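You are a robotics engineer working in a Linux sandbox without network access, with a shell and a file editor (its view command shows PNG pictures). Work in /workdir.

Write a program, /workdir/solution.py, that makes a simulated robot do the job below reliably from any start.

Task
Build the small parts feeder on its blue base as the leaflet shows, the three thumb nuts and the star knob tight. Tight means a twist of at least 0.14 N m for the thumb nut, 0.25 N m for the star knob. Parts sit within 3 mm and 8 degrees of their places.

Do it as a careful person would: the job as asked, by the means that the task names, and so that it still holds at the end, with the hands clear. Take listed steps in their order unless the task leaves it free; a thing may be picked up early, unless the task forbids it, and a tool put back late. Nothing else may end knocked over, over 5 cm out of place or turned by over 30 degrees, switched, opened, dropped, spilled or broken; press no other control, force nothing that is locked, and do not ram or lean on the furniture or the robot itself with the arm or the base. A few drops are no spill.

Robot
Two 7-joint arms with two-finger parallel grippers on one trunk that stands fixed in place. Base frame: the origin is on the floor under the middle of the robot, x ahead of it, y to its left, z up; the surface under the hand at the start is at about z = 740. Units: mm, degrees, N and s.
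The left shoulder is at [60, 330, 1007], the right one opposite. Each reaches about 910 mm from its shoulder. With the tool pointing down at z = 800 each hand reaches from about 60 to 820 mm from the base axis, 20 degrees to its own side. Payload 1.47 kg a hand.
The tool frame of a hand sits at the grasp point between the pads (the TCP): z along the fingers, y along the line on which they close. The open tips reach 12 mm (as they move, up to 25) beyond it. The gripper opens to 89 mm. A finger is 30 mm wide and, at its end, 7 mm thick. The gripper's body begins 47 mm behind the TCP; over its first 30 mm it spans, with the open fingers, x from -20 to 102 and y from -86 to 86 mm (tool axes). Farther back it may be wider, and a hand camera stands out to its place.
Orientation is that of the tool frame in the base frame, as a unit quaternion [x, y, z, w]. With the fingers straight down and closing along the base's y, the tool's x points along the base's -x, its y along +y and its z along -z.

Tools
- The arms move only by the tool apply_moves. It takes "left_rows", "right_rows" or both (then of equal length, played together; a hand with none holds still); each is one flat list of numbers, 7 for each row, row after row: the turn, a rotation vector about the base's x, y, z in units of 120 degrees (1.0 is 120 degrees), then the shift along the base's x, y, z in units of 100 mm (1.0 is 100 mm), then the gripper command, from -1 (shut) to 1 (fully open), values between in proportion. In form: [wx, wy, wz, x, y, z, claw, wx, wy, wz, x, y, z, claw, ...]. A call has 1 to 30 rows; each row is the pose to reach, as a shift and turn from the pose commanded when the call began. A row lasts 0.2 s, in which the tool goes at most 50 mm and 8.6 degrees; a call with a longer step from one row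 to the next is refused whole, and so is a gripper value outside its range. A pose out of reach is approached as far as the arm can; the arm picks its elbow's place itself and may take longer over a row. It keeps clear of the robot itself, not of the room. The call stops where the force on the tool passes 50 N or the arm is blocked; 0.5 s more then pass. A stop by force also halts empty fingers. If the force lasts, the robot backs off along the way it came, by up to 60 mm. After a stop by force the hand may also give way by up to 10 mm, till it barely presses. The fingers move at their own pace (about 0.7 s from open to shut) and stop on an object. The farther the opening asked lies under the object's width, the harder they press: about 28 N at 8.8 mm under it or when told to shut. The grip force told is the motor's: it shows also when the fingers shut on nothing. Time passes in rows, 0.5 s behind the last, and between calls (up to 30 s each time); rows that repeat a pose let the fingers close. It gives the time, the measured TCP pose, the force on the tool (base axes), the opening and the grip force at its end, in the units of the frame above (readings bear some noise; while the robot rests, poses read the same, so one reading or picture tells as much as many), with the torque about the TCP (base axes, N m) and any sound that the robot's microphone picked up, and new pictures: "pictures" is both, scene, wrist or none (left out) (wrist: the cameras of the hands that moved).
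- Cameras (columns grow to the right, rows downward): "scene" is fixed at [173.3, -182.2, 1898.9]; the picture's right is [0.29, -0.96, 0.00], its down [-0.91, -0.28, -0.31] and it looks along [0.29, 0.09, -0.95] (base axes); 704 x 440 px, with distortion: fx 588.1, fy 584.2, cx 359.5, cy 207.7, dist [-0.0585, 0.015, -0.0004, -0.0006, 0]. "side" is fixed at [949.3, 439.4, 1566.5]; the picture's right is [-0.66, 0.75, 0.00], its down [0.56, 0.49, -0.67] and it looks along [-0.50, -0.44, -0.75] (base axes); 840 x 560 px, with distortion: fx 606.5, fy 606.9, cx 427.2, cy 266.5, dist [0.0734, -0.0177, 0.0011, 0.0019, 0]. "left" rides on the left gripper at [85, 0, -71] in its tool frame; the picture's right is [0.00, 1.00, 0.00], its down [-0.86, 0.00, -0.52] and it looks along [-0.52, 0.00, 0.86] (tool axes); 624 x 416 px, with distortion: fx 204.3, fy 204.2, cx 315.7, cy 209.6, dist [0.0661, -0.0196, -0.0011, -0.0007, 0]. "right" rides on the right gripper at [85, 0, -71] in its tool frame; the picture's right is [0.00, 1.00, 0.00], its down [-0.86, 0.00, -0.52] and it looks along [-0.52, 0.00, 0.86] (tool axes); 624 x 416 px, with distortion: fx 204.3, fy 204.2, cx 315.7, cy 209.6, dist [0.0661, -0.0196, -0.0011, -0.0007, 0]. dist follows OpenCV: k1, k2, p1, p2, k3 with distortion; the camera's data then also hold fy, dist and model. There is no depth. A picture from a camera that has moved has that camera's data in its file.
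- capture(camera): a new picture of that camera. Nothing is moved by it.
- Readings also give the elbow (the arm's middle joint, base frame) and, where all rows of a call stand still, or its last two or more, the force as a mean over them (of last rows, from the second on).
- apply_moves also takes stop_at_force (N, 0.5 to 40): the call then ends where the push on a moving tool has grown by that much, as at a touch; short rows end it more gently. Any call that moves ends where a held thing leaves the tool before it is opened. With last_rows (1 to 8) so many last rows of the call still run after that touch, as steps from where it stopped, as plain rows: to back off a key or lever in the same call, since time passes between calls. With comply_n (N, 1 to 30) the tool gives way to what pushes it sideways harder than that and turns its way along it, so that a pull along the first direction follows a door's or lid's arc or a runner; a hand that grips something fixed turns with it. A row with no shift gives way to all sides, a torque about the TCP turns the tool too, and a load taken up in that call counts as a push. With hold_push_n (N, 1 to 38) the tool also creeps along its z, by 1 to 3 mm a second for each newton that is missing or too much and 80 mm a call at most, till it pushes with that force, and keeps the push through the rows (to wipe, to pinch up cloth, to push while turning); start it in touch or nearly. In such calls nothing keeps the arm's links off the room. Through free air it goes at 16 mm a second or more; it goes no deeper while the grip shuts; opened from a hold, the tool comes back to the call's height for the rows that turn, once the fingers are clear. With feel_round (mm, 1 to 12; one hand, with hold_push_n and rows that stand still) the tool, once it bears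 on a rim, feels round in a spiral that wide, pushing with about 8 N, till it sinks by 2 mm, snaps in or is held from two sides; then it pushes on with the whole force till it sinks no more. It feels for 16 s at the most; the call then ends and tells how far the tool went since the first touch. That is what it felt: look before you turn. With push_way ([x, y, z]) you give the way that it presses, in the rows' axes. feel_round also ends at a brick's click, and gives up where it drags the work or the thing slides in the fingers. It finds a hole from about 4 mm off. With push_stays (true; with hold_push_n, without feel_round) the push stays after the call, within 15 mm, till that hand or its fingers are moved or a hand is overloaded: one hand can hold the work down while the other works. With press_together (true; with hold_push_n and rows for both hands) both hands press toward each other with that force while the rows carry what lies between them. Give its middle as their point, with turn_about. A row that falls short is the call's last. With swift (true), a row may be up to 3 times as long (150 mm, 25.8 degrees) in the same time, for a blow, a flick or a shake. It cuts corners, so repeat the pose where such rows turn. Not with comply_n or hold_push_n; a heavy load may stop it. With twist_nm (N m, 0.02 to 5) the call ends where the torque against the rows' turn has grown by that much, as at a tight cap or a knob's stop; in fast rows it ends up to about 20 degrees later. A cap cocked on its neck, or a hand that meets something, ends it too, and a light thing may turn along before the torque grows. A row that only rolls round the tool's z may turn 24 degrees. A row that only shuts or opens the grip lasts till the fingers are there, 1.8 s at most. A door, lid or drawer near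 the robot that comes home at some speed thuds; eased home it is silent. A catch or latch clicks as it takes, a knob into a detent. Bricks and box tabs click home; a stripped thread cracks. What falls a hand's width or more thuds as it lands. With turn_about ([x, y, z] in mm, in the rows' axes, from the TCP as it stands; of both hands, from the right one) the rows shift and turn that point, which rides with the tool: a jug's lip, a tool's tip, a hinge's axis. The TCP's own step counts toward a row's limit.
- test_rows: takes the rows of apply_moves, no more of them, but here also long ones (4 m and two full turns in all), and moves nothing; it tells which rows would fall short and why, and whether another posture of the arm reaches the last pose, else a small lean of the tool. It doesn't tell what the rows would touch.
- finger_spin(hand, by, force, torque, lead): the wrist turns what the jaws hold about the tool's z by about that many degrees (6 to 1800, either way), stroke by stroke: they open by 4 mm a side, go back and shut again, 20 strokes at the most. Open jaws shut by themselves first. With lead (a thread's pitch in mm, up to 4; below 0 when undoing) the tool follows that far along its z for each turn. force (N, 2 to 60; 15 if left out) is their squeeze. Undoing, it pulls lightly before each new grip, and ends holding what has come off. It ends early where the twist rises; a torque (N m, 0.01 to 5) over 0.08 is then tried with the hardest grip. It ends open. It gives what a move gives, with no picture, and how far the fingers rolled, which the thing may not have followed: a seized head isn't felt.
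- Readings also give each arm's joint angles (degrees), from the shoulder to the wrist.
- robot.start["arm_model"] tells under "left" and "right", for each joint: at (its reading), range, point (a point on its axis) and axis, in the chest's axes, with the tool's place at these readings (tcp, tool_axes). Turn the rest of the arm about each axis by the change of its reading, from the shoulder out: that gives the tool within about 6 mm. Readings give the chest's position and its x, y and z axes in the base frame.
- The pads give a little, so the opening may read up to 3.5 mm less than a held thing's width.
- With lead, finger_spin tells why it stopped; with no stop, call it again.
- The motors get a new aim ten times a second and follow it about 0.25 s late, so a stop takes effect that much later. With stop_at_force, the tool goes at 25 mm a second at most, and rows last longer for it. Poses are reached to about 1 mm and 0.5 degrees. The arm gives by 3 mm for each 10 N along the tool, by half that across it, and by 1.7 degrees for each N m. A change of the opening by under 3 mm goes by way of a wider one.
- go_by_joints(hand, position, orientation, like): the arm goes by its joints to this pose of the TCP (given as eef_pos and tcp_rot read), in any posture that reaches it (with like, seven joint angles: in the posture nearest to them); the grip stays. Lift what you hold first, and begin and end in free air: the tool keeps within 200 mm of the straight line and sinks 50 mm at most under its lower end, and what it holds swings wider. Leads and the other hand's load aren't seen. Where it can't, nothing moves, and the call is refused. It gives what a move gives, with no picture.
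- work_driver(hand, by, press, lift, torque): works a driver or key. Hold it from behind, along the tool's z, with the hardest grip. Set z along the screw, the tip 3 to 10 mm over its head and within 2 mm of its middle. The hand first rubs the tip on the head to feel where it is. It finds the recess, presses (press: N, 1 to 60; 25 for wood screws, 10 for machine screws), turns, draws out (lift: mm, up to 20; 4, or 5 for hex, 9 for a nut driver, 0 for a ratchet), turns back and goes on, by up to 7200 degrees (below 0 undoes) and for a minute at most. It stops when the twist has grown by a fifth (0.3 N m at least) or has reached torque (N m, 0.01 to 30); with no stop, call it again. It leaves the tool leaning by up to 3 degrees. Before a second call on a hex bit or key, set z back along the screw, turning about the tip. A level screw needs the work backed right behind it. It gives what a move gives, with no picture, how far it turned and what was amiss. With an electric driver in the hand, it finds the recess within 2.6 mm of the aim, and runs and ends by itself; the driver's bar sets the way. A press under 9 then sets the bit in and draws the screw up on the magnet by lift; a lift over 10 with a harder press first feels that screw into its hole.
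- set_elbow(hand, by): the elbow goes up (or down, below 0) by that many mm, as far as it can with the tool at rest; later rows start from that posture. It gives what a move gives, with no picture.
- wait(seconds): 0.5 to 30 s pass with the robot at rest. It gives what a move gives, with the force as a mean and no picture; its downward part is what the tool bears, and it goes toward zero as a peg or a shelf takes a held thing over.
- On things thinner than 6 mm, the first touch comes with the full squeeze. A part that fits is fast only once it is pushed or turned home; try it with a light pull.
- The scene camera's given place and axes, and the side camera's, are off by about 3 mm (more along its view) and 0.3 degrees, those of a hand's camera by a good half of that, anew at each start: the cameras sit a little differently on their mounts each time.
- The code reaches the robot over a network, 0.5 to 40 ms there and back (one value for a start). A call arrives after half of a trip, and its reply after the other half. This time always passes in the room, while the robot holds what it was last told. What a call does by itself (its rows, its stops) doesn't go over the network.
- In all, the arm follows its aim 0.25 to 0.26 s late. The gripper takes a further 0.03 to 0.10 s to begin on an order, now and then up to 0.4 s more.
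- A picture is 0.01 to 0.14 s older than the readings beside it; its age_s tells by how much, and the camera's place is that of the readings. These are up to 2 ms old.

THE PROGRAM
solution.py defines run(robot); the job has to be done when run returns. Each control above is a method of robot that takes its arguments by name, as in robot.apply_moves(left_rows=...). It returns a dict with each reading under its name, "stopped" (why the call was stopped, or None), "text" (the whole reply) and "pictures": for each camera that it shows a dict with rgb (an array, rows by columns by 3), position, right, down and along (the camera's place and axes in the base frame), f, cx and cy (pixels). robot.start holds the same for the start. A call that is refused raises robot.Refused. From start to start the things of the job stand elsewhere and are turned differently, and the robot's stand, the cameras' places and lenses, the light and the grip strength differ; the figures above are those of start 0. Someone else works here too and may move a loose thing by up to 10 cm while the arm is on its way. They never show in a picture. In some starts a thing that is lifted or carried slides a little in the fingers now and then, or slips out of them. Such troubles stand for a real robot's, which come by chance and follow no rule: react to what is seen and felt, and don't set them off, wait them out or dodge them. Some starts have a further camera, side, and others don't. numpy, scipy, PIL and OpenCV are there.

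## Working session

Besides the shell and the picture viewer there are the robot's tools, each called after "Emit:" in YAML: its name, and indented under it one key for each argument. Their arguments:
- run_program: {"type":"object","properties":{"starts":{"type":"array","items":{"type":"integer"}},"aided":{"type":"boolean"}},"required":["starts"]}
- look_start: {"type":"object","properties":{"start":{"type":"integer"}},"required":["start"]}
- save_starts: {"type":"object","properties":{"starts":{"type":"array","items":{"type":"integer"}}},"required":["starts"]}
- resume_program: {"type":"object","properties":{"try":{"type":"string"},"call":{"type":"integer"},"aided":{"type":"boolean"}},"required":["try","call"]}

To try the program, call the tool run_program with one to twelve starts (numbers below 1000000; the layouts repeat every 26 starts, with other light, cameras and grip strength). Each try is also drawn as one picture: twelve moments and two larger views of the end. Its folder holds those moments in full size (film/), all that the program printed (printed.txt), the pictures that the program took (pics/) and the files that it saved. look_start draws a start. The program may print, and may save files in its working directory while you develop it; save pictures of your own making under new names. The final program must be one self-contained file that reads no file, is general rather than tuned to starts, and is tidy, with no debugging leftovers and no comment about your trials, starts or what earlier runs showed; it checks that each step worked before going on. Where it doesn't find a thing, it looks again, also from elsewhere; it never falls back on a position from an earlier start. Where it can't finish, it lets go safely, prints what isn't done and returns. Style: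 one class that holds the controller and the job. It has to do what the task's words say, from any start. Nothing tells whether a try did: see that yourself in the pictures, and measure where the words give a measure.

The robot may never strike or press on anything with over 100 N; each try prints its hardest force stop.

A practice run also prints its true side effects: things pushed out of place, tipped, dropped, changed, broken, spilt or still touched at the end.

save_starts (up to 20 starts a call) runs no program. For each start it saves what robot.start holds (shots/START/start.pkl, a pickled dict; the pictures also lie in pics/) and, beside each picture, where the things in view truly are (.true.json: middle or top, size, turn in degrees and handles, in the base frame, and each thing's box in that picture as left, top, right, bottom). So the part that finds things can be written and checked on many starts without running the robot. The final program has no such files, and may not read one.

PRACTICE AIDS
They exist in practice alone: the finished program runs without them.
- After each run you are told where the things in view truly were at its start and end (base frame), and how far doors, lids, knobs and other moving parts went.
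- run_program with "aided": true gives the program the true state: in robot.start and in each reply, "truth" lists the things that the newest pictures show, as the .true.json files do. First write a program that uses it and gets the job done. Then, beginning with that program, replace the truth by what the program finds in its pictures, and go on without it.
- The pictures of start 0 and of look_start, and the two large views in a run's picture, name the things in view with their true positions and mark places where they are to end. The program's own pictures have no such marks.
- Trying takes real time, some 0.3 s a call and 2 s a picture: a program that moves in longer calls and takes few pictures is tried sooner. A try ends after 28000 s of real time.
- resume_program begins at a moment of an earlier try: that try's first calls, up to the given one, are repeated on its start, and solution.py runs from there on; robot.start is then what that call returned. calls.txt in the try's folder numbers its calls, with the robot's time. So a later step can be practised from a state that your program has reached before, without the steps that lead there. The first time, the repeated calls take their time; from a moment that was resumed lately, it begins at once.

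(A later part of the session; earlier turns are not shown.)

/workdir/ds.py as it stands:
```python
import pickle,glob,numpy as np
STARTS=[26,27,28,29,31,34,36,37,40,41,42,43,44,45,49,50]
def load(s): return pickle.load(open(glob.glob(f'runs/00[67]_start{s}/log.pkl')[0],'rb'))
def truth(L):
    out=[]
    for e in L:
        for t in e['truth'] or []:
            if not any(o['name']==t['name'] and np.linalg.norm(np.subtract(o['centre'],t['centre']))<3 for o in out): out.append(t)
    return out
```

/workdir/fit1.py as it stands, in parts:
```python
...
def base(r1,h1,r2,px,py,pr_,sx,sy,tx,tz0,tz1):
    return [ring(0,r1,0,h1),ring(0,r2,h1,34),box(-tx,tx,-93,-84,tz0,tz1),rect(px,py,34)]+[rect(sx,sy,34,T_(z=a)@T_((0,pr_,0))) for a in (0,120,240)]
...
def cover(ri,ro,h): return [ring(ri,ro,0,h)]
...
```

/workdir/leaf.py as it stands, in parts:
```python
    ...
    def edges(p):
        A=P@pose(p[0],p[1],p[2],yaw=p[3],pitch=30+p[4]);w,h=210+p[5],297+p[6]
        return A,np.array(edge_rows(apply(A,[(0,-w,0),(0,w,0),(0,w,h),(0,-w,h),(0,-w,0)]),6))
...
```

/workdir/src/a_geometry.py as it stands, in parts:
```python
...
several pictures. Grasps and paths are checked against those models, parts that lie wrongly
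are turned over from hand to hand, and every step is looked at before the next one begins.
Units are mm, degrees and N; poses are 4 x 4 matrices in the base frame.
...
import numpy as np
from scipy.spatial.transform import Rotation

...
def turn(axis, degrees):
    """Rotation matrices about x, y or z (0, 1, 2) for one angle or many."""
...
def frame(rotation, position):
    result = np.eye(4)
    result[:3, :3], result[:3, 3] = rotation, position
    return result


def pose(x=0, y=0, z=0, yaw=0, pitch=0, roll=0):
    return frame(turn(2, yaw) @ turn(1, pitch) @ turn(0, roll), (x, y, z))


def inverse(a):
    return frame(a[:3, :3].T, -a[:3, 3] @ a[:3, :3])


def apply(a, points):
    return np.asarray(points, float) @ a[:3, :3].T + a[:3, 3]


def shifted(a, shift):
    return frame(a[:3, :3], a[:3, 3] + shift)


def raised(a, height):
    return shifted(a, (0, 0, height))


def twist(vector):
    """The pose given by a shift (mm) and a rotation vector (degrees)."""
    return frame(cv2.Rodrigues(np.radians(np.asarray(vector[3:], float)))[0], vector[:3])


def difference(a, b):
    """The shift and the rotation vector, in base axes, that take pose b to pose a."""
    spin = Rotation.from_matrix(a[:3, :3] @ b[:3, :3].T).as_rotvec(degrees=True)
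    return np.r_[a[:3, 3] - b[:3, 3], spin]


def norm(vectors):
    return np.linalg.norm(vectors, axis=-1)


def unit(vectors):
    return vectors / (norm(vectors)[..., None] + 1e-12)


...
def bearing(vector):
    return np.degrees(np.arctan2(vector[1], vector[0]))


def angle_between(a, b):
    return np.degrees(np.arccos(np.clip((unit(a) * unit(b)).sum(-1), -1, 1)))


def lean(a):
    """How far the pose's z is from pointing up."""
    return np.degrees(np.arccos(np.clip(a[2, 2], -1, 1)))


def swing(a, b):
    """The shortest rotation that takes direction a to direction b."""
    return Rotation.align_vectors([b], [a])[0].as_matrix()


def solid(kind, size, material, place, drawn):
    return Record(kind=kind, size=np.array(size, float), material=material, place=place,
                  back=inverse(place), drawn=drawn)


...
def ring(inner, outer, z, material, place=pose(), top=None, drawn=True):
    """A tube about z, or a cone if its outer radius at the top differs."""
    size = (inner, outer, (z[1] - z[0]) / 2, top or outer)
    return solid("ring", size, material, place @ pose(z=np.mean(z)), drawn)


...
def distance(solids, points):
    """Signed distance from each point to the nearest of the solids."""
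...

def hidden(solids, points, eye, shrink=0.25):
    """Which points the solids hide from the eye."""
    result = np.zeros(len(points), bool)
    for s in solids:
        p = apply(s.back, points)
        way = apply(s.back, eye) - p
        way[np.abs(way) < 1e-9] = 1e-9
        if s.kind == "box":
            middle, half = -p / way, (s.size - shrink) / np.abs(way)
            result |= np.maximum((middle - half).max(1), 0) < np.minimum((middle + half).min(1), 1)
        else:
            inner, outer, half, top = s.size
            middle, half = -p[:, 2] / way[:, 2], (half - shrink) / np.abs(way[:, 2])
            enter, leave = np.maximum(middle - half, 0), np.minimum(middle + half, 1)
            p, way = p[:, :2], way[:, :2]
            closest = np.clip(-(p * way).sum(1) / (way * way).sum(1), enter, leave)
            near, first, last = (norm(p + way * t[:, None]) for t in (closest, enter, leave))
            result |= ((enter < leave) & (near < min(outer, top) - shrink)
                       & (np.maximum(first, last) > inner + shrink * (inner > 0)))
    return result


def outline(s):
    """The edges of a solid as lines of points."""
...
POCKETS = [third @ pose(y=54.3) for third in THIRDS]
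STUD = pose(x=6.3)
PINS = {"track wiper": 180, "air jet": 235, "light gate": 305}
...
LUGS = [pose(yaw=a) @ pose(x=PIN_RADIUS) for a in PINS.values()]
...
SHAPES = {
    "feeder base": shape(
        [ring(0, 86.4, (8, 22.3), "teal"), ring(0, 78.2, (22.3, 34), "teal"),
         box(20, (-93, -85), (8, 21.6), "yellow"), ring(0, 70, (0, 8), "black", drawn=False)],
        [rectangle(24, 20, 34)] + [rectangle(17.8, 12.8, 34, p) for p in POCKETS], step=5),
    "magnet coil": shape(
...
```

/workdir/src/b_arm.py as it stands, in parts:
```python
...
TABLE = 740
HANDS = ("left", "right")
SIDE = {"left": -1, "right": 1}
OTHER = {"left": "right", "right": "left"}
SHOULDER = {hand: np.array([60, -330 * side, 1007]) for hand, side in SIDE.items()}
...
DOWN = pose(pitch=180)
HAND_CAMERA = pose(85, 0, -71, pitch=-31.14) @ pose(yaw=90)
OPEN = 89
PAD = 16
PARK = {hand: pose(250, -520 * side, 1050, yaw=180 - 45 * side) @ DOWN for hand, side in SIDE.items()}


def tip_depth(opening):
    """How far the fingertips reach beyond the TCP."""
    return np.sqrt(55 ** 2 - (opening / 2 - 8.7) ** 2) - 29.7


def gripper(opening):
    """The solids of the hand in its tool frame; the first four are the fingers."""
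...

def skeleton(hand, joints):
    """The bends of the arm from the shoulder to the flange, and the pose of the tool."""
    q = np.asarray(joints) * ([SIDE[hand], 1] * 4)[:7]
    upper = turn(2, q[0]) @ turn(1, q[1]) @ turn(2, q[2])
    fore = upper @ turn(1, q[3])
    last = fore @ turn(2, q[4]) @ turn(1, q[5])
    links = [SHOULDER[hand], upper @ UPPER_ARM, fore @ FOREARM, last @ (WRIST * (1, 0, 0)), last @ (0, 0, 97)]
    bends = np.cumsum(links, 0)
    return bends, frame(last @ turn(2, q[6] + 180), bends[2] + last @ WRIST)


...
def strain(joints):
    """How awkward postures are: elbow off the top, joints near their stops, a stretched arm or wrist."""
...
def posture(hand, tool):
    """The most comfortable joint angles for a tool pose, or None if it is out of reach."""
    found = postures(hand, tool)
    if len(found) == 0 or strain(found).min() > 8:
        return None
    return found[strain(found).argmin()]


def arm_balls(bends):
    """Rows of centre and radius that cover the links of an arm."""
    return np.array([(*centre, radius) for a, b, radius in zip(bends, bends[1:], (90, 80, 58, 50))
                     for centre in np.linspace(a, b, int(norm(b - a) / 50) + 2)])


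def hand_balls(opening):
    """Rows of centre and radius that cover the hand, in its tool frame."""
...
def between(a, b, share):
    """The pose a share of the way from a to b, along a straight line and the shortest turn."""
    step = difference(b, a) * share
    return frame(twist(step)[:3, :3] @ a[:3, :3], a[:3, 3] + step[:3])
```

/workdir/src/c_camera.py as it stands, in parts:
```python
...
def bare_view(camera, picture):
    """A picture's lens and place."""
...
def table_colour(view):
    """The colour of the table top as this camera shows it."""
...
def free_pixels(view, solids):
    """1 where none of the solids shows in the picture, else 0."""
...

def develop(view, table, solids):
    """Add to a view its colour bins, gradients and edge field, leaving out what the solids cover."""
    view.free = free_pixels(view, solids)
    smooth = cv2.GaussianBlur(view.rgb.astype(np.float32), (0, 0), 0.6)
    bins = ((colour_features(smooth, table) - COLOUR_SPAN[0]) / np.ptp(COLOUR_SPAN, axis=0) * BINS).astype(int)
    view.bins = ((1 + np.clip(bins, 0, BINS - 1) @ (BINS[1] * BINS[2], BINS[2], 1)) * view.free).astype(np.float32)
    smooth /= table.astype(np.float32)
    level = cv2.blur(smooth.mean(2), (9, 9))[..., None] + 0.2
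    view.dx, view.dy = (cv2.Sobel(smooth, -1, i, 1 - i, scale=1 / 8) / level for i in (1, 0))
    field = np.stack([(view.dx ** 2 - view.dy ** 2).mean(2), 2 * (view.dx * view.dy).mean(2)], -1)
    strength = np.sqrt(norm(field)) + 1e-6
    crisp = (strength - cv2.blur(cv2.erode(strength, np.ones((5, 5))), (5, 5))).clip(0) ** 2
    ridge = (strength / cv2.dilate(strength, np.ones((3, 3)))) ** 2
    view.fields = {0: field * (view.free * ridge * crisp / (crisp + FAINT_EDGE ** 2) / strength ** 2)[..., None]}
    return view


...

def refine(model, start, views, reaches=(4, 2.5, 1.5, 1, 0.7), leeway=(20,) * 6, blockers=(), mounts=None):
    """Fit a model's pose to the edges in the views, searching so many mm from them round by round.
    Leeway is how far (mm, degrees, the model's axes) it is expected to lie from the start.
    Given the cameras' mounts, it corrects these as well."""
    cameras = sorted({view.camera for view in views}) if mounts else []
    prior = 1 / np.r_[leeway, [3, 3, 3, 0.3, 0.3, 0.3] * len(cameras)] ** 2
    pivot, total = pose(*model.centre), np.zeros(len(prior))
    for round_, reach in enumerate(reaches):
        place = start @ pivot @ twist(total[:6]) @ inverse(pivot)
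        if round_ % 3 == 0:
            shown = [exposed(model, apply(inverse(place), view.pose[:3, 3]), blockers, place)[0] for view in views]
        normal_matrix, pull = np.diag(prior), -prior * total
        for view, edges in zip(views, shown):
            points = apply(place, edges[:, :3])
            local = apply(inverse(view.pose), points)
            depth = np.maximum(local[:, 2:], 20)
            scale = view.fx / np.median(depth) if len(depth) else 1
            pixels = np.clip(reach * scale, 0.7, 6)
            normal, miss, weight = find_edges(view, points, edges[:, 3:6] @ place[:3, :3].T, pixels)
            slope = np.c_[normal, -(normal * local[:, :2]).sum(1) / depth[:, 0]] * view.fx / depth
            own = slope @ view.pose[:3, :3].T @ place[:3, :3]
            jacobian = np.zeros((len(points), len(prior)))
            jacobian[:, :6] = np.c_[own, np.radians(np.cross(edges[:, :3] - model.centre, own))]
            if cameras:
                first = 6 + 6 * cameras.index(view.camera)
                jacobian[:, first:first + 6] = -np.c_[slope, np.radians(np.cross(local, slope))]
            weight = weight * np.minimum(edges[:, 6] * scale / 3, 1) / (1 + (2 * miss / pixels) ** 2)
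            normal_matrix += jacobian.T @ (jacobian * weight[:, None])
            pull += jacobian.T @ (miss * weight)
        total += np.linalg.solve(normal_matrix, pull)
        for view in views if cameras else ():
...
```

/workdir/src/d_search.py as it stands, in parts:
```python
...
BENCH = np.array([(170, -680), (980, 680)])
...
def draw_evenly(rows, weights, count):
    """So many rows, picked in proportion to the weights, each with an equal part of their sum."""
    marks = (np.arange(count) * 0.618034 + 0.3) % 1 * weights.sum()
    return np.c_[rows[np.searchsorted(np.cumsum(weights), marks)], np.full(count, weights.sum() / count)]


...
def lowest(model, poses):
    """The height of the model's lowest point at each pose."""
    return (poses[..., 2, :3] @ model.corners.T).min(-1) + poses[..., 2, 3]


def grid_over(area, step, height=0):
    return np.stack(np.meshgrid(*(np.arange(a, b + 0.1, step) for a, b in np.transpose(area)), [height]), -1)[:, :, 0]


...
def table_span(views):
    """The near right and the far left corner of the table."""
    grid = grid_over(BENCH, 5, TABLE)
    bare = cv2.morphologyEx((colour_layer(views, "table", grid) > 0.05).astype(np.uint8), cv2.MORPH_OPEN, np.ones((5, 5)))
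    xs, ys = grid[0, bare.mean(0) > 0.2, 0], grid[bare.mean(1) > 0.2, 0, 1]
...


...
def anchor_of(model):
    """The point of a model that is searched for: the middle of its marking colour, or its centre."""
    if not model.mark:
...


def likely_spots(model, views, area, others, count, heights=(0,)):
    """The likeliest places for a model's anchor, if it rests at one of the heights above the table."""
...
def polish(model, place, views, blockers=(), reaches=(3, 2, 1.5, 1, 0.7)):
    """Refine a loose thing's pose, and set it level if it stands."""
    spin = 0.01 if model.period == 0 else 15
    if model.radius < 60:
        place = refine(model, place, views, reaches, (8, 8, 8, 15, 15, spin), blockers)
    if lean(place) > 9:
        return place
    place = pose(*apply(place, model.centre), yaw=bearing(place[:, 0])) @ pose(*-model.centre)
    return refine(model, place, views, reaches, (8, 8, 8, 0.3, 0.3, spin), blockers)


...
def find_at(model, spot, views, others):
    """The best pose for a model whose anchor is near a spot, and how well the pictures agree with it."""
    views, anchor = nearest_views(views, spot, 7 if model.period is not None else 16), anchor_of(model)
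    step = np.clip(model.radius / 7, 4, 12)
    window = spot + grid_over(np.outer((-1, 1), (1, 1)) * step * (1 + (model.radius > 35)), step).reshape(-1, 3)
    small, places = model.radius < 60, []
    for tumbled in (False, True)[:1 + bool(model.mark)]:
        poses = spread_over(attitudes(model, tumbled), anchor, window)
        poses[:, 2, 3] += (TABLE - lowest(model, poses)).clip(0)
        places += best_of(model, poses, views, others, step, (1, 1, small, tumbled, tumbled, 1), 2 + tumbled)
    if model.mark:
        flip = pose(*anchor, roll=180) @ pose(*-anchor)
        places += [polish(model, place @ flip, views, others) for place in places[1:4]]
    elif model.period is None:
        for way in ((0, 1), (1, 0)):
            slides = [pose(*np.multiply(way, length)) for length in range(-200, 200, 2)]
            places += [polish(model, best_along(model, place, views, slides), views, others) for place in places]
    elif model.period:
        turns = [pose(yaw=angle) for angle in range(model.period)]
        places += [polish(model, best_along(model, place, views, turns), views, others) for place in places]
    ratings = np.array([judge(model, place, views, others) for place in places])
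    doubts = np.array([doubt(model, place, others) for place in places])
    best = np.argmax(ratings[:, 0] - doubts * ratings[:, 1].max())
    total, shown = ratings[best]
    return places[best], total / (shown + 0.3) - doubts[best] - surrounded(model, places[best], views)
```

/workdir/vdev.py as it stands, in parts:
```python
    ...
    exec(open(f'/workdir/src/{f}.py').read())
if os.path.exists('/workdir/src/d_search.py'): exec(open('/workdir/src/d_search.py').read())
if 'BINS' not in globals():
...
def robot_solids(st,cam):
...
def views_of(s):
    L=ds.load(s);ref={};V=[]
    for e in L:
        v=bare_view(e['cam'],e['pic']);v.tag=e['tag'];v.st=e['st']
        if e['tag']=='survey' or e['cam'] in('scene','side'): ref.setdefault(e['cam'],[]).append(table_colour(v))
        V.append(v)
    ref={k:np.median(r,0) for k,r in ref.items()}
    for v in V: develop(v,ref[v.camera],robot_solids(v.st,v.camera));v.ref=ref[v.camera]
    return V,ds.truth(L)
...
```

```bash
cd /workdir && export OMP_NUM_THREADS=1 OPENBLAS_NUM_THREADS=1; python3 - <<'E'
p='src/a_geometry.py';s=open(p).read()
s=s.replace('''    result = np.zeros(len(points), bool)
    for s in solids:
        p = apply(s.back, points)
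        way = apply(s.back, eye) - p
''','''    result = np.zeros(len(points), bool)
    for s in near_line(solids, points, eye):
        p = apply(s.back, points)
        way = apply(s.back, eye) - p
''')
s=s.replace('''def hidden(solids, points, eye, shrink=0.25):''','''def near_line(solids, points, eye):
    """Those of the solids that come close to the lines from the points to an eye."""
    if len(solids) == 0 or len(points) == 0:
        return []
    middle = points.mean(0)
    centres = np.array([s.place[:3, 3] for s in solids]) - middle
    share = np.clip(centres @ (eye - middle) / norm(eye - middle) ** 2, 0, 1)
    room = norm(centres - np.outer(share, eye - middle)) - (1 - 0.8 * share) * norm(points - middle).max()
    return [s for s, left in zip(solids, room) if left < s.reach]


def hidden(solids, points, eye, shrink=0.25):''')
s=s.replace('''    return Record(kind=kind, size=np.array(size, float), material=material, place=place,
                  back=inverse(place), drawn=drawn)
''','''    return Record(kind=kind, size=np.array(size, float), material=material, place=place, back=inverse(place),
                  reach=norm(size if kind == "box" else size[1:3]) + 1, drawn=drawn)


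def moved(solids, place):
    return [solid(s.kind, s.size, s.material, place @ s.place, s.drawn) for s in solids]
''')
s=s.replace('''def norm(vectors):
    return np.linalg.norm(vectors, axis=-1)
''','''def norm(vectors):
    return np.sqrt(np.einsum("...i,...i", vectors, vectors))
''')
open(p,'w').write(s)
p='src/d_search.py';s=open(p).read()
s=s.replace('''    spin = 0.01 if model.period == 0 else 15
''','''    spin = 0.01 if model.period == 0 else 15
    if model.period is None:
        reaches = (12, 8, 6, 4) + reaches
''')
s=s.replace("(8, 8, 8, 0.3, 0.3, spin), blockers)","(8, 8, 8 if model.period is not None else 0.3, 0.3, 0.3, spin), blockers)")
s=s.replace("views, slides), views, others) for place in places]","views, slides), views, others) for place in places[-2:]]")
open(p,'w').write(s)
E
(NOSIDE=1 python3 -m cProfile -s tottime ev.py 49 2>&1 | head -45 > v/e0.txt &  NOSIDE=1 python3 ev.py 45 > v/e1.txt 2>&1; wait); cat v/e0.txt v/e1.txt
```

```text
49 [[315.0, -570.0], [980.0, 615.0]] 
  feeder base: q1.79 e0.7 t0/0 y0;  next [] (3.7+4.4s)
  leaflet: q0.76 [376.8 121.8   0.3] -7.3 t0;  next [] (4.7+1.3s)
  drive cover: q1.44 e0.5 t0/0 y0;  next [0.23, 0.16] (1.4+0.9s)
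  feeder bowl: q1.09 e1.7 t0/0 y-0;  next [0.19, -0.09] (3.3+3.2s)
  drive plate: q1.36 e2.2 t0/0 y-1;  next [0.58] (2.6+3.2s)
  holders: q1.12 [-1.1 -0.6 -0.1] 0.1 t0;  next [-0.4] (5.7+7.1s)
  magnet coil: q1.38 e1.6 t0/0 y-0;  next [-0.74] (0.4+4.0s)
  spring pack: q0.82 e0.6 t0/0 y1; q0.80 e1.5 t0/0 y-1; q0.78 e1.0 t0/0 y-2;  next [-0.11] (0.5+9.9s)
  light gate: q1.32 e0.8 t29/31 y0;  next [-0.07] (0.6+4.7s)
  track wiper: q1.12 e0.3 t87/90 y0;  next [-0.48, -0.55] (0.6+2.9s)
  air jet: q1.44 e0.7 t90/90 y0;  next [-0.48, -0.48] (0.5+3.6s)
  thumb nut: q1.38 e0.5 t175/180 y0; q1.29 e1.7 t0/0 y0; q1.00 e1.3 t0/0 y0;  next [0.71, -0.11] (0.5+7.1s)
  centre cone: q1.70 e1.4 t0/0 y0;  next [0.63] (0.7+5.0s)
  star knob: q0.42 [-57.8 349.9   0.6] -10.3 t14;  next [0.13, -0.21] (0.7+6.9s)
  clamp washer: q1.14 e0.6 t0/0 y0;  next [] (0.0+0.6s) 91
         9732383 function calls (9717653 primitive calls) in 97.864 seconds

   Ordered by: internal time

   ncalls  tottime  percall  cumtime  percall filename:lineno(function)
    41210   15.102    0.000   18.141    0.000 <string>:29(project)
   298500   10.897    0.000   10.897    0.000 {method 'reduce' of 'numpy.ufunc' objects}
    48749    7.689    0.000    7.689    0.000 {remap}
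    17430    5.705    0.000   20.691    0.001 <string>:155(hidden)
     4583    4.588    0.001   20.016    0.004 <string>:36(edge_match)
   203625    4.214    0.000    4.309    0.000 <string>:44(apply)
     4393    3.905    0.001   29.425    0.007 <string>:44(evidence)
    11561    3.464    0.000   13.874    0.001 <string>:116(find_edges)
   204637    3.399    0.000    3.399    0.000 {built-in method numpy._core._multiarray_umath.c_einsum}
      378    2.510    0.007   38.364    0.101 <string>:61(rate)
   149688    2.033    0.000    2.033    0.000 {method 'astype' of 'numpy.ndarray' objects}
   148975    1.871    0.000    1.873    0.000 _methods.py:98(_clip)
      361    1.746    0.005   31.621    0.088 <string>:135(refine)
    95736    1.578    0.000    2.759    0.000 <string>:171(<genexpr>)
   204637    1.546    0.000    5.367    0.000 <string>:67(norm)
     8705    1.349    0.000   21.882    0.003 <string>:259(exposed)
    41381    1.306    0.000    1.379    0.000 shape_base.py:380(stack)
    34992    1.212    0.000    1.518    0.000 _index_tricks_impl.py:344(__getitem__)
      934    1.212    0.001    5.149    0.006 <string>:128(distance)
    34683    1.166    0.000    2.173    0.000 <string>:125(<genexpr>)
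    41076    0.902    0.000    2.343    0.000 <string>:71(unit)
    17430    0.842    0.000    2.449    0.000 <string>:144(near_line)
      221    0.810    0.004    0.810    0.004 {GaussianBlur}
    16686    0.802    0.000    0.802    0.000 {Rodrigues}
45 [[415.0, -680.0], [980.0, 515.0]] 
  feeder base: q1.61 e0.9 t0/0 y-0;  next [] (2.9+4.3s)
  leaflet: q1.19 [382.9  85.3  -0.2] 1.2 t0;  next [] (4.3+1.3s)
  drive cover: q1.46 e0.7 t0/0 y0;  next [0.47] (1.5+1.2s)
  feeder bowl: q1.10 e1.8 t0/0 y-1;  next [] (2.6+5.4s)
  drive plate: q1.08 e1.5 t0/0 y-1;  next [0.64] (2.4+2.7s)
  holders: q0.78 [-1.3 -1.6 -0.6] 0.2 t0;  next [] (4.7+11.2s)
  magnet coil: q1.21 e2.8 t0/0 y-0;  next [-0.86] (0.5+3.0s)
  spring pack: q0.62 e0.8 t0/0 y0; q0.59 e1.9 t0/0 y-1; q0.34 e1.3 t0/0 y-1;  next [-0.5, -0.64] (0.4+8.9s)
  light gate: q1.32 e1.7 t0/0 y-1;  next [-0.12, -0.43] (0.4+4.4s)
  track wiper: q1.12 e2.8 t0/0 y0;  next [-0.48, -0.84] (0.5+3.0s)
  air jet: q1.19 e2.0 t0/0 y-1;  next [] (0.4+1.2s)
  thumb nut: q1.33 e1.8 t0/0 y0; q1.30 e1.6 t0/0 y0; q1.02 e1.5 t0/0 y0;  next [0.16, -0.2] (0.5+5.2s)
  centre cone: q0.63 e84.0 t133/0 y0 BAD;  next [0.39, 0.37] (0.5+2.7s)
  star knob: q0.52 [131.3 425.2   0.8] 42.2 t0;  next [0.23, 0.21] (0.5+5.9s)
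  clamp washer: q0.87 e1.8 t0/0 y0;  next [] (0.0+0.5s) 83
```

```bash
cd /workdir && export OMP_NUM_THREADS=1 OPENBLAS_NUM_THREADS=1; python3 - <<'E'
p='src/c_camera.py';s=open(p).read()
s=s.replace('''def refine(model, start, views, reaches=(4, 2.5, 1.5, 1, 0.7), leeway=(20,) * 6, blockers=(), mounts=None):
    """Fit a model's pose to the edges in the views, searching so many mm from them round by round.
    Leeway is how far (mm, degrees, the model's axes) it is expected to lie from the start.
    Given the cameras' mounts, it corrects these as well."""''','''def refine(model, start, views, reaches, leeway, blockers=(), mounts=None, pivot=None):
    """Fit a model's pose to the edges in the views, searching so many mm from them round by round.
    Leeway is how far it is expected to lie from the start (mm and degrees in the axes of the
    pivot, by default its centre). Given the cameras' mounts, it corrects these as well."""''')
s=s.replace("    pivot, total = pose(*model.centre), np.zeros(len(prior))\n","    pivot, total = pose(*model.centre) if pivot is None else pivot, np.zeros(len(prior))\n")
s=s.replace('''            own = slope @ view.pose[:3, :3].T @ place[:3, :3]
''','''            own = slope @ view.pose[:3, :3].T @ (place @ pivot)[:3, :3]
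''')
s=s.replace("np.radians(np.cross(edges[:, :3] - model.centre, own))]","np.radians(np.cross(apply(inverse(pivot), edges[:, :3]), own))]")
open(p,'w').write(s)
p='src/a_geometry.py';s=open(p).read()
s=s.replace("from scipy.spatial.transform import Rotation","from scipy.spatial import cKDTree\nfrom scipy.spatial.transform import Rotation")
s=s.replace("are turned over from hand to hand, and every step","are stood up on a free spot first, and every step")
open(p,'w').write(s)
E
cat > src/e_job.py <<'E'


# ---------------------------------------------------------------- grips and steps

ROUND, QUARTERS = range(0, 360, 30), range(0, 360, 90)
PITCHES = range(-180, 180, 15)


def pinch(point, width, yaw, depth, pitch=0, shift=0, cost=0, fits=False):
    """A tool pose in a part's frame. The pads close on a point, with the tips so deep beyond it and their
    middle shifted aside. Only a grip that fits is used to put the part into the feeder."""
    tool = pose(*point, yaw=yaw) @ pose(pitch=pitch) @ DOWN @ pose(x=shift, z=depth - tip_depth(width))
    return Record(pose=tool, point=np.array(point, float), width=width, yaw=yaw, fits=fits, cost=cost + (shift / 10) ** 2)


def from_above(point, width, yaws, depths, shifts=(0,), cost=0):
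    return [pinch(point, width, yaw, depth, 0, shift, cost + 0.5 * (depths[0] - depth), True)
            for yaw in yaws for depth in depths for shift in shifts]


def from_all_sides(point, width, yaws, depths=(9, 6, 4), cost=0):
    return [pinch(point, width, yaw, depth, pitch, shift, cost + 0.4 * (depths[0] - depth))
            for yaw in yaws for depth in depths for pitch in PITCHES for shift in (0, -6, 6, -11, 11)]


def by_the_rim(radius, height, wall, bearings, depths):
    return [grip for angle in bearings for grip in from_above(
        turn(2, angle) @ (radius, 0, height), wall, (angle + 90, angle - 90), depths)]


def tool_grips(reach, height):
    """Grips for a track tool whose arm ends so far from its body's middle, at that height."""
    return (from_above((0, 0, 28), 18, (0,), (8, 4.5), (4.5, 8)) + from_above((0, 0, 28), 18, (180,), (8, 4.5), (-4.5, -8))
            + from_all_sides((0, 0, 24), 18, (0, 180)) + from_all_sides(((reach - 9) / 2, 0, height), reach + 9, (90, 270), cost=1))


# entry: the height above its seat at which a part meets its counterpart; push: the force that seats it;
# leans: the leans at which it may be let go on the table; sure: the match that confirms it in close pictures.
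PARTS = {
    "magnet coil": Record(
        grips=from_above((0, 0, 60), 20, (0, 180), (5,)) + from_above((0, 0, 60), 26.6, (90, 270), (5,), cost=1)
        + from_all_sides((0, 0, 32), 27, (0, 180)) + from_all_sides((0, 0, 32), 34.4, (90, 270)),
        entry=12, push=15, leans=(0,), sure=0.5),
    "spring pack": Record(
        grips=from_above((6.3, 0, 63), 22, (0, 180), (9, 5), (0, -6, 6)) + from_above((6.3, 0, 63), 19.7, (90, 270), (6,), cost=1)
        + from_all_sides((6.3, 0, 63), 22, (0, 180)) + from_all_sides((6.3, 0, 63), 19.7, (90, 270)),
        entry=12, push=15, leans=(0,), sure=0.25),
    "drive plate": Record(
        grips=from_above((0, 0, 22), 40.4, ROUND, (9,)) + from_all_sides((0, 0, 22), 40.4, ROUND, (6,)),
        entry=18.7, push=10, leans=(0,), sure=0.7),
    "thumb nut": Record(
        grips=from_above((0, 0, 9), 18.8, ROUND, (3, 1.5)) + from_all_sides((0, 0, 9), 18.8, ROUND, (6, 4)),
        entry=12.3, push=5, leans=(0, 15, 90, 105), sure=0.5, lead=1.0, twist=0.2),
    "drive cover": Record(
        grips=by_the_rim(80.7, 83, 3, ROUND, (4.7,)), entry=11.7, push=10, leans=(0,), sure=0.7),
    "feeder bowl": Record(
        grips=by_the_rim(80, 36, 3.5, range(70, 160, 20), (14, 8)), entry=4.5, push=10, leans=(0,), sure=0.5),
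    "centre cone": Record(
        grips=from_above((0, 0, 5), 54.2, ROUND, (3,)) + from_all_sides((0, 0, 5), 54.2, ROUND, (6, 3)),
        entry=39, push=5, leans=(0, 15, 90, 105), sure=0.9),
    "clamp washer": Record(
        grips=from_above((0, 0, 1.5), 27.8, ROUND, (4, 1)), entry=21, push=3, leans=(0,), sure=0.4),
    "star knob": Record(
        grips=from_above((0, 0, 23), 37.8, range(0, 360, 60), (8,)) + from_all_sides((0, 0, 23), 37.8, range(0, 360, 60)),
        entry=18, push=5, leans=(0, 90, 105), sure=0.35, lead=1.5, twist=0.36),
    "light gate": Record(grips=tool_grips(34.2, 25), entry=14.5, push=15, leans=(0,), sure=0.6),
    "air jet": Record(grips=tool_grips(25.5, 26), entry=14.5, push=15, leans=(0,), sure=0.6),
    "track wiper": Record(grips=tool_grips(27, 22), entry=14.5, push=15, leans=(0,), sure=0.6),
}
# The leaflet's steps: each part with its seat in the frame of the feeder base.
STEPS = ([("magnet coil", pose(z=22))] + [("spring pack", raised(pocket, 22)) for pocket in POCKETS]
         + [("drive plate", pose(z=92.3))] + [("thumb nut", raised(pocket @ STUD, 98.7)) for pocket in POCKETS]
         + [("drive cover", pose(z=22.3)), ("feeder bowl", pose(z=124.3)), ("centre cone", pose(z=128)),
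            ("clamp washer", pose(z=146)), ("star knob", pose(z=149))]
         + [(name, raised(lug, 146.3) @ pose(yaw=180)) for name, lug in zip(PINS, LUGS)][::-1])
SEARCH_ORDER = ["drive cover", "feeder bowl", "drive plate", "holders", "magnet coil", "spring pack", "light gate",
                "track wiper", "air jet", "thumb nut", "centre cone", "star knob", "clamp washer"]
WASHER_POST = pose(z=16)
TRUNK = np.array([(0, y, 1007, 125) for y in (-130, 0, 130)] + [(0, 0, z, 80) for z in range(700, 1400, 70)])


def facing_out(x, y, z, tilt=0):
    """A tool pose with the camera on the far side, the fingers tilted away from the robot."""
    return pose(x, y, z, pitch=-tilt) @ pose(yaw=180) @ DOWN


def alike(model, place):
    """The poses in which a model looks as it does at a pose."""
    return [place @ pose(yaw=angle) for angle in range(0, 360, model.period or 30)]


def vantages(hand, point, reach):
    """Tool poses whose camera has a point well in its picture from about so far off, and a cost for each."""
    outward = bearing(point - SHOULDER[hand])
    rotations = [(turn(2, outward) @ turn(1, -tilt) @ turn(2, yaw) @ DOWN[:3, :3], tilt)
                 for tilt in (0, 20, 40) for yaw in range(0, 360, 45)]
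    ways = [turn(2, outward + angle) @ turn(1, slant)[:, 2] for slant in (15, 30, 45) for angle in ROUND]
    return [(frame(rotation, point + way * reach * far - rotation @ HAND_CAMERA[:3, 3]), tilt / 30 + 4 * (far - 1))
            for rotation, tilt in rotations for way in ways for far in (1, 1.25, 1.6, 2.1)
            if way @ rotation @ HAND_CAMERA[:3, 2] < -0.85]


class FeederBuilder:
    """Looks, plans and moves; build() does the job."""

    def __init__(self, robot):
        self.robot, self.reading = robot, dict(robot.start)
        self.aim = {hand: self.tool(hand) for hand in HANDS}
        self.claw = dict.fromkeys(HANDS, OPEN)
        self.mounts = {camera: np.eye(4) for camera in robot.start["pictures"]}
        self.tints = {}
        self.things = []
        self.base = self.held = None
        self.hand = HANDS[0]
        self.area = BENCH
        self.floor = TABLE + 100
E
cat > src/m_motion.py <<'E'

    # ------------------------------------------------------------ moving

    def note(self, reply):
        self.reading.update(reply)
        return reply

    def tool(self, hand=None):
        """The measured pose of a TCP, by default the working hand's."""
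        hand = hand or self.hand
        return frame(Rotation.from_quat(self.reading[f"{hand}_tcp_rot"]).as_matrix(), self.reading[f"{hand}_eef_pos"])

    def joints(self, hand=None):
        return np.array(self.reading[f"{hand or self.hand}_joint angles"])

    def opening(self, hand=None):
        return float(np.clip(self.reading[f"{hand or self.hand}_opening"], 0, OPEN))

    def send(self, path, **options):
        """Play a list of tool poses. True if nothing stopped it."""
        hand = self.hand
        for first in range(0, len(path), 30):
            rows = [[*step[3:] / 120, *step[:3] / 100, 2 * self.claw[hand] / OPEN - 1]
                    for step in (difference(goal, self.aim[hand]) for goal in path[first:first + 30])]
            reply = self.note(self.robot.apply_moves(**{f"{hand}_rows": np.ravel(rows).tolist()}, **options))
            self.aim[hand] = path[first:first + 30][-1]
            if reply["stopped"] or "hold_push_n" in options or "comply_n" in options:
                self.aim[hand] = self.tool()
            if reply["stopped"]:
                return False
        return True

    def glide(self, goal, step=30, **options):
        """Move the tool along a straight line, so many mm a row. True if nothing stopped it."""
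        start = self.aim[self.hand]
        change = difference(goal, start)
        count = int(max(norm(change[:3]) / step, norm(change[3:]) / 8)) + 1
        return self.send([between(start, goal, (i + 1) / count) for i in range(count)], **options)

    def shift(self, way, step=30, **options):
        return self.glide(shifted(self.aim[self.hand], way), step, **options)

    def stay(self, rows=1, **options):
        return self.send([self.aim[self.hand]] * rows, **options)

    def set_claw(self, opening):
        self.claw[self.hand] = float(np.clip(opening, 0, OPEN))
        self.stay()

    def settle(self, goal, tolerance, point=(0, 0, 0)):
        """Correct the tool's pose until a point that rides with it reads as at the goal; the joints stick a little."""
        lead = pose(*point)
        for _ in range(5):
            error = difference(goal @ lead, self.tool() @ lead)
            if norm(error[:2]) < tolerance and abs(error[2]) < 2 * tolerance and norm(error[3:]) < 2 * tolerance:
                return
            aim, error = self.aim[self.hand] @ lead, np.clip(0.8 * error, -4, 4)
            self.send([frame(twist(error)[:3, :3] @ aim[:3, :3], aim[:3, 3] + error[:3]) @ inverse(lead)])

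    def swing_to(self, goal, joints):
        """Go to a pose by the joints. True if the hand got there."""
        try:
            reply = self.note(self.robot.go_by_joints(
                hand=self.hand, position=goal[:3, 3].tolist(), like=joints.tolist(),
                orientation=Rotation.from_matrix(goal[:3, :3]).as_quat().tolist()))
        except self.robot.Refused:
            return False
        self.aim[self.hand] = self.tool() if reply["stopped"] else goal
        return not reply["stopped"]

    # ------------------------------------------------------------ keeping clear

    def solids(self, *but):
        """The solids of all known things that are not in the hand, but for those given."""
        return [s for thing in self.others(*but) for s in moved(thing.model.solids, thing.pose)]

    def others(self, *but):
        return [thing for thing in self.things if not any(thing is other for other in (self.held, *but))]

    def cloud(self, *but):
        """A search tree of points on those things."""
        return cKDTree(np.vstack([np.zeros((1, 3))] + [apply(thing.pose, thing.model.cloud) for thing in self.others(*but)]))

    def load_balls(self):
        """Balls that cover the working hand and what it holds, in the tool frame."""
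        balls = hand_balls(max(self.opening(), self.claw[self.hand]))
        if not self.held:
            return balls
        points = apply(self.held.grasp, self.held.model.cloud)
        points = points[np.unique(points // 12, axis=0, return_index=True)[1]]
        return np.vstack([balls, np.c_[points, np.full(len(points), 7)]])

    def room(self, joints, balls, cloud):
        """The least distance of the working arm, with those balls on its tool, from everything else."""
        bends, tool = skeleton(self.hand, joints)
        own = np.c_[apply(tool, balls[:, :3]), balls[:, 3]]
        robot = np.vstack([TRUNK, arm_balls(skeleton(OTHER[self.hand], self.joints(OTHER[self.hand]))[0])])
        gaps = norm(own[:, None, :3] - robot[:, :3]) - own[:, 3:] - robot[:, 3]
        own = np.vstack([own, arm_balls(bends)])
        nearest = cloud.query(own[:, :3], distance_upper_bound=150)[0]
        return min(gaps.min(), (np.minimum(nearest, own[:, 2] - self.floor) - own[:, 3]).min())

    def free_way(self, start, end, balls, cloud):
        """Whether the joints can go evenly from one posture to another."""
        count = int(np.abs(end - start) @ (12, 10, 8, 9, 4, 5, 2) / 18) + 3
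        way = np.linspace(start, end, count)
        needed = min(15, self.room(start, balls, cloud) - 2, self.room(end, balls, cloud) - 2)
        tips = np.array([skeleton(self.hand, joints)[1][:3, 3] for joints in way])
        if norm(tips - np.linspace(tips[0], tips[-1], count)).max() > 170 or tips[:, 2].min() < tips[[0, -1], 2].min() - 40:
            return False
        return all(self.room(joints, balls, cloud) >= needed for joints in way[1:-1])

    def routes(self, goal):
        """Lists of poses that lead to a goal, the short ones first."""
        here, side = self.aim[self.hand], -SIDE[self.hand]
        top = max(here[2, 3], goal[2, 3])

        def above(place, height, back=0):
            return shifted(place, (*unit(SHOULDER[self.hand] - place[:3, 3])[:2] * back, height - place[2, 3]))

        yield [goal]
        for lift, back in ((20, 0), (70, 0), (70, 50), (140, 0), (140, 80)):
            first, second = above(here, top + lift, back), above(goal, top + lift, back)
            yield from ([first, goal], [second, goal], [above(between(here, goal, 0.5), top + lift, back), goal], [first, second, goal])
        for home in (facing_out(380, 250 * side, 1060), facing_out(450, 330 * side, 1120, 30), PARK[self.hand]):
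            first, second = above(here, here[2, 3] + 90, 40), above(goal, goal[2, 3] + 90, 40)
            yield from ([home, goal], [first, home, goal], [home, second, goal], [first, home, second, goal])

    def travel(self, goal):
        """Go to a pose through free air. True if the hand got there."""
        balls, cloud = self.load_balls(), self.cloud()
        for _ in range(4):
            for route in self.routes(goal):
                way = [self.joints()] + [posture(self.hand, place) for place in route]
                if all(joints is not None for joints in way) and all(
                        self.free_way(a, b, balls, cloud) for a, b in zip(way, way[1:])):
                    if all(self.swing_to(place, joints) for place, joints in zip(route, way[1:])):
                        return True
                    break
            self.shift((0, 0, 25), stop_at_force=15)
        return False

    def hover_over(self, place):
        """The lowest pose over another at which the hand and its load are in free air."""
        balls, cloud = self.load_balls(), self.cloud()
        best = (-np.inf, raised(place, 30))
        for height in range(30, 260, 15):
            joints = posture(self.hand, raised(place, height))
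            room = -np.inf if joints is None else self.room(joints, balls, cloud)
            if room > best[0]:
                best = room, raised(place, height)
            if room > 14:
                break
        return best[1]

    def rise(self):
        self.glide(self.hover_over(self.aim[self.hand]))

    def use(self, hand):
        """Let a hand do the work from now on, with the other one out of the way."""
        if hand != self.hand:
            self.park()
            self.hand = hand

    def park(self):
        if norm(self.aim[self.hand][:3, 3] - PARK[self.hand][:3, 3]) > 5 and not self.travel(PARK[self.hand]):
            raise RuntimeError(f"the {self.hand} hand finds no free way back")
E
cat > src/n_look.py <<'E'

    # ------------------------------------------------------------ looking

    def picture(self, camera):
        """A raw view, with the solids of the robot that may cover parts of it."""
        view = bare_view(camera, self.robot.capture(camera=camera)["pictures"][camera])
        view.pose, view.covers = view.given @ self.mounts[camera], []
        for hand in HANDS:
            view.covers += moved(gripper(self.opening(hand))[:10 if hand == camera else None], self.tool(hand))
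            bends = skeleton(hand, self.joints(hand))[0]
            view.covers += [ring(0, 85, (-50, norm(b - a) + 50), "white", frame(swing((0, 0, 1), b - a), a))
                            for a, b in zip(bends, bends[1:]) if hand != camera]
        return view

    def snap(self):
        """A view from the working hand, once it rests."""
        self.stay()
        return develop(self.picture(self.hand), self.tints[self.hand])

    def sweep(self, places):
        """Raw views from places given for the left hand; the right one takes their mirror images."""
        views = []
        for hand in (self.hand, OTHER[self.hand]):
            self.use(hand)
            for x, y, tilt in places:
                for z in range(945, 1100, 50):
                    place = facing_out(x, -SIDE[hand] * y, z, tilt)
                    joints = posture(hand, place)
                    if joints is not None and self.room(joints, self.load_balls(), self.cloud()) > 25 and self.travel(place):
                        self.stay()
                        views.append(self.picture(hand))
                        break
        self.park()
        return views + [self.picture(camera) for camera in self.mounts if camera not in HANDS]

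    def overview(self, aside=0):
        """New views of the whole table."""
        near, far = self.area[0, 0] + 130 + aside, min(self.area[0, 0] + 330 + aside, 690)
        views = self.sweep([(near, 400 - aside, 0), (far, 400 - aside, 22), (far, 130 - aside, 22), (near, 130 - aside, 0)])
        return [develop(view, self.tints[view.camera]) for view in views]

    def look_at(self, thing, count):
        """Close views of a thing from directions well apart."""
        point, points = apply(thing.pose, thing.model.centre), apply(thing.pose, draw_evenly(
            thing.model.surface[:, :3], thing.model.surface[:, 6], 24)[:, :3])
        self.claw[self.hand] = OPEN
        balls, cloud, blockers, views = self.load_balls(), self.cloud(), self.solids(thing), []
        places, costs = map(np.array, zip(*vantages(self.hand, point, 105 + thing.model.radius)))
        eyes = (places @ HAND_CAMERA)[:, :3, 3]
        for _ in range(count):
            here, options = self.aim[self.hand], []
            guesses = costs + norm(places[:, :3, 3] - here[:3, 3]) / 300 + angle_between(places[:, :3, 0], here[:3, 0]) / 70
            for view in views:
                guesses += np.maximum(55 - angle_between(eyes - point, view.pose[:3, 3] - point), 0) / 8
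            for index in np.argsort(guesses):
                joints = posture(self.hand, places[index])
                if joints is not None and self.room(joints, balls, cloud) > 18:
                    covered = hidden(blockers + moved(gripper(OPEN)[:10], places[index]), points, eyes[index]).mean()
                    options.append((guesses[index] + 5 * covered + strain(joints) / 3 + np.abs(joints - self.joints()).max() / 120, index))
                if len(options) == 30:
                    break
            if any(self.travel(places[index]) for _, index in sorted(options)[:3]):
                views.append(self.snap())
        return views

    def spot(self, name, views, area, count=1, heights=(0,)):
        """New things of one kind that the views may show, the likeliest first."""
        model, others, things = SHAPES[name], self.solids(), []
        spots = likely_spots(model, views, area, others, count + 2, heights)
        for place, quality in sorted((find_at(model, spot, views, others) for spot in spots), key=lambda found: -found[1]):
            if all(norm(apply(place, model.centre) - apply(thing.pose, model.centre)) > 0.6 * model.radius for thing in things):
                things.append(Record(name=name, model=model, pose=place, quality=quality, seat=None, grasp=None))
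        return things

    def calibrate(self, views):
        """Correct the mounts of the hands' cameras, and the place of the base, by views of it from all round."""
        close = []
        for hand in (self.hand, OTHER[self.hand]):
            self.use(hand)
            target = apply(self.base.pose, (0, 0, 34))
            outward = pose(yaw=bearing(target - SHOULDER[hand]))
            for yaw, tilt, reach in ((-130, 0, 230), (-45, -15, 200), (45, -15, 230), (130, 0, 200)):
                for extra, farther in itertools.product((0, -15, -30), (0, 40)):
                    turned = outward @ pose(pitch=extra) @ pose(yaw=180 + yaw) @ pose(pitch=tilt) @ DOWN
                    place = shifted(turned, target - apply(turned @ HAND_CAMERA, (0, 0, reach + farther)))
                    joints = posture(hand, place)
                    if joints is not None and self.room(joints, self.load_balls(), self.cloud()) > 5 and self.travel(place):
                        close.append(self.snap())
                        break
        model = self.base.model
        start = raised(self.base.pose, TABLE - self.base.pose[2, 3])
        self.base.pose = refine(model, start, close, (4, 3, 2, 1.5, 1, 0.7, 0.7), (20, 20, 0.1, 0.3, 0.3, 20), mounts=self.mounts)
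        fixed = [view for view in views if view.camera not in HANDS]
        refine(model, self.base.pose, fixed, (12, 8, 5, 3, 2, 1), (0.01,) * 6, mounts=self.mounts)
        for view in views:
            view.pose = view.given @ self.mounts[view.camera]
        return close

    def survey(self):
        """Find the table, the base, the fixtures and all parts."""
        self.use(OTHER[self.hand])
        views = self.sweep([(340, 400, 0), (400, 130, 15)])
        self.tints = {camera: np.median([table_colour(view) for view in views if view.camera == camera], 0) for camera in self.mounts}
        views = [develop(view, self.tints[view.camera]) for view in views]
        self.area = table_span(views)
        for name in ("feeder base", "leaflet"):
            self.things += self.spot(name, views, self.area)[:1]
        self.base = self.things[0]
        views = self.calibrate(views) + self.overview()
        self.area = table_span(views)
        self.things[1:] = []
        self.things += self.spot("leaflet", views, self.area)[:1]
        for name in SEARCH_ORDER:
            count = max(1, sum(name == part for part, _ in STEPS))
            area = self.area
            if name == "clamp washer":
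                area = (self.named("holders")[0].pose @ WASHER_POST)[:2, 3] + [(-8, -8), (8, 8)]
            self.things += self.spot(name, views, area, count, (16,) if name == "clamp washer" else (0,))[:count]
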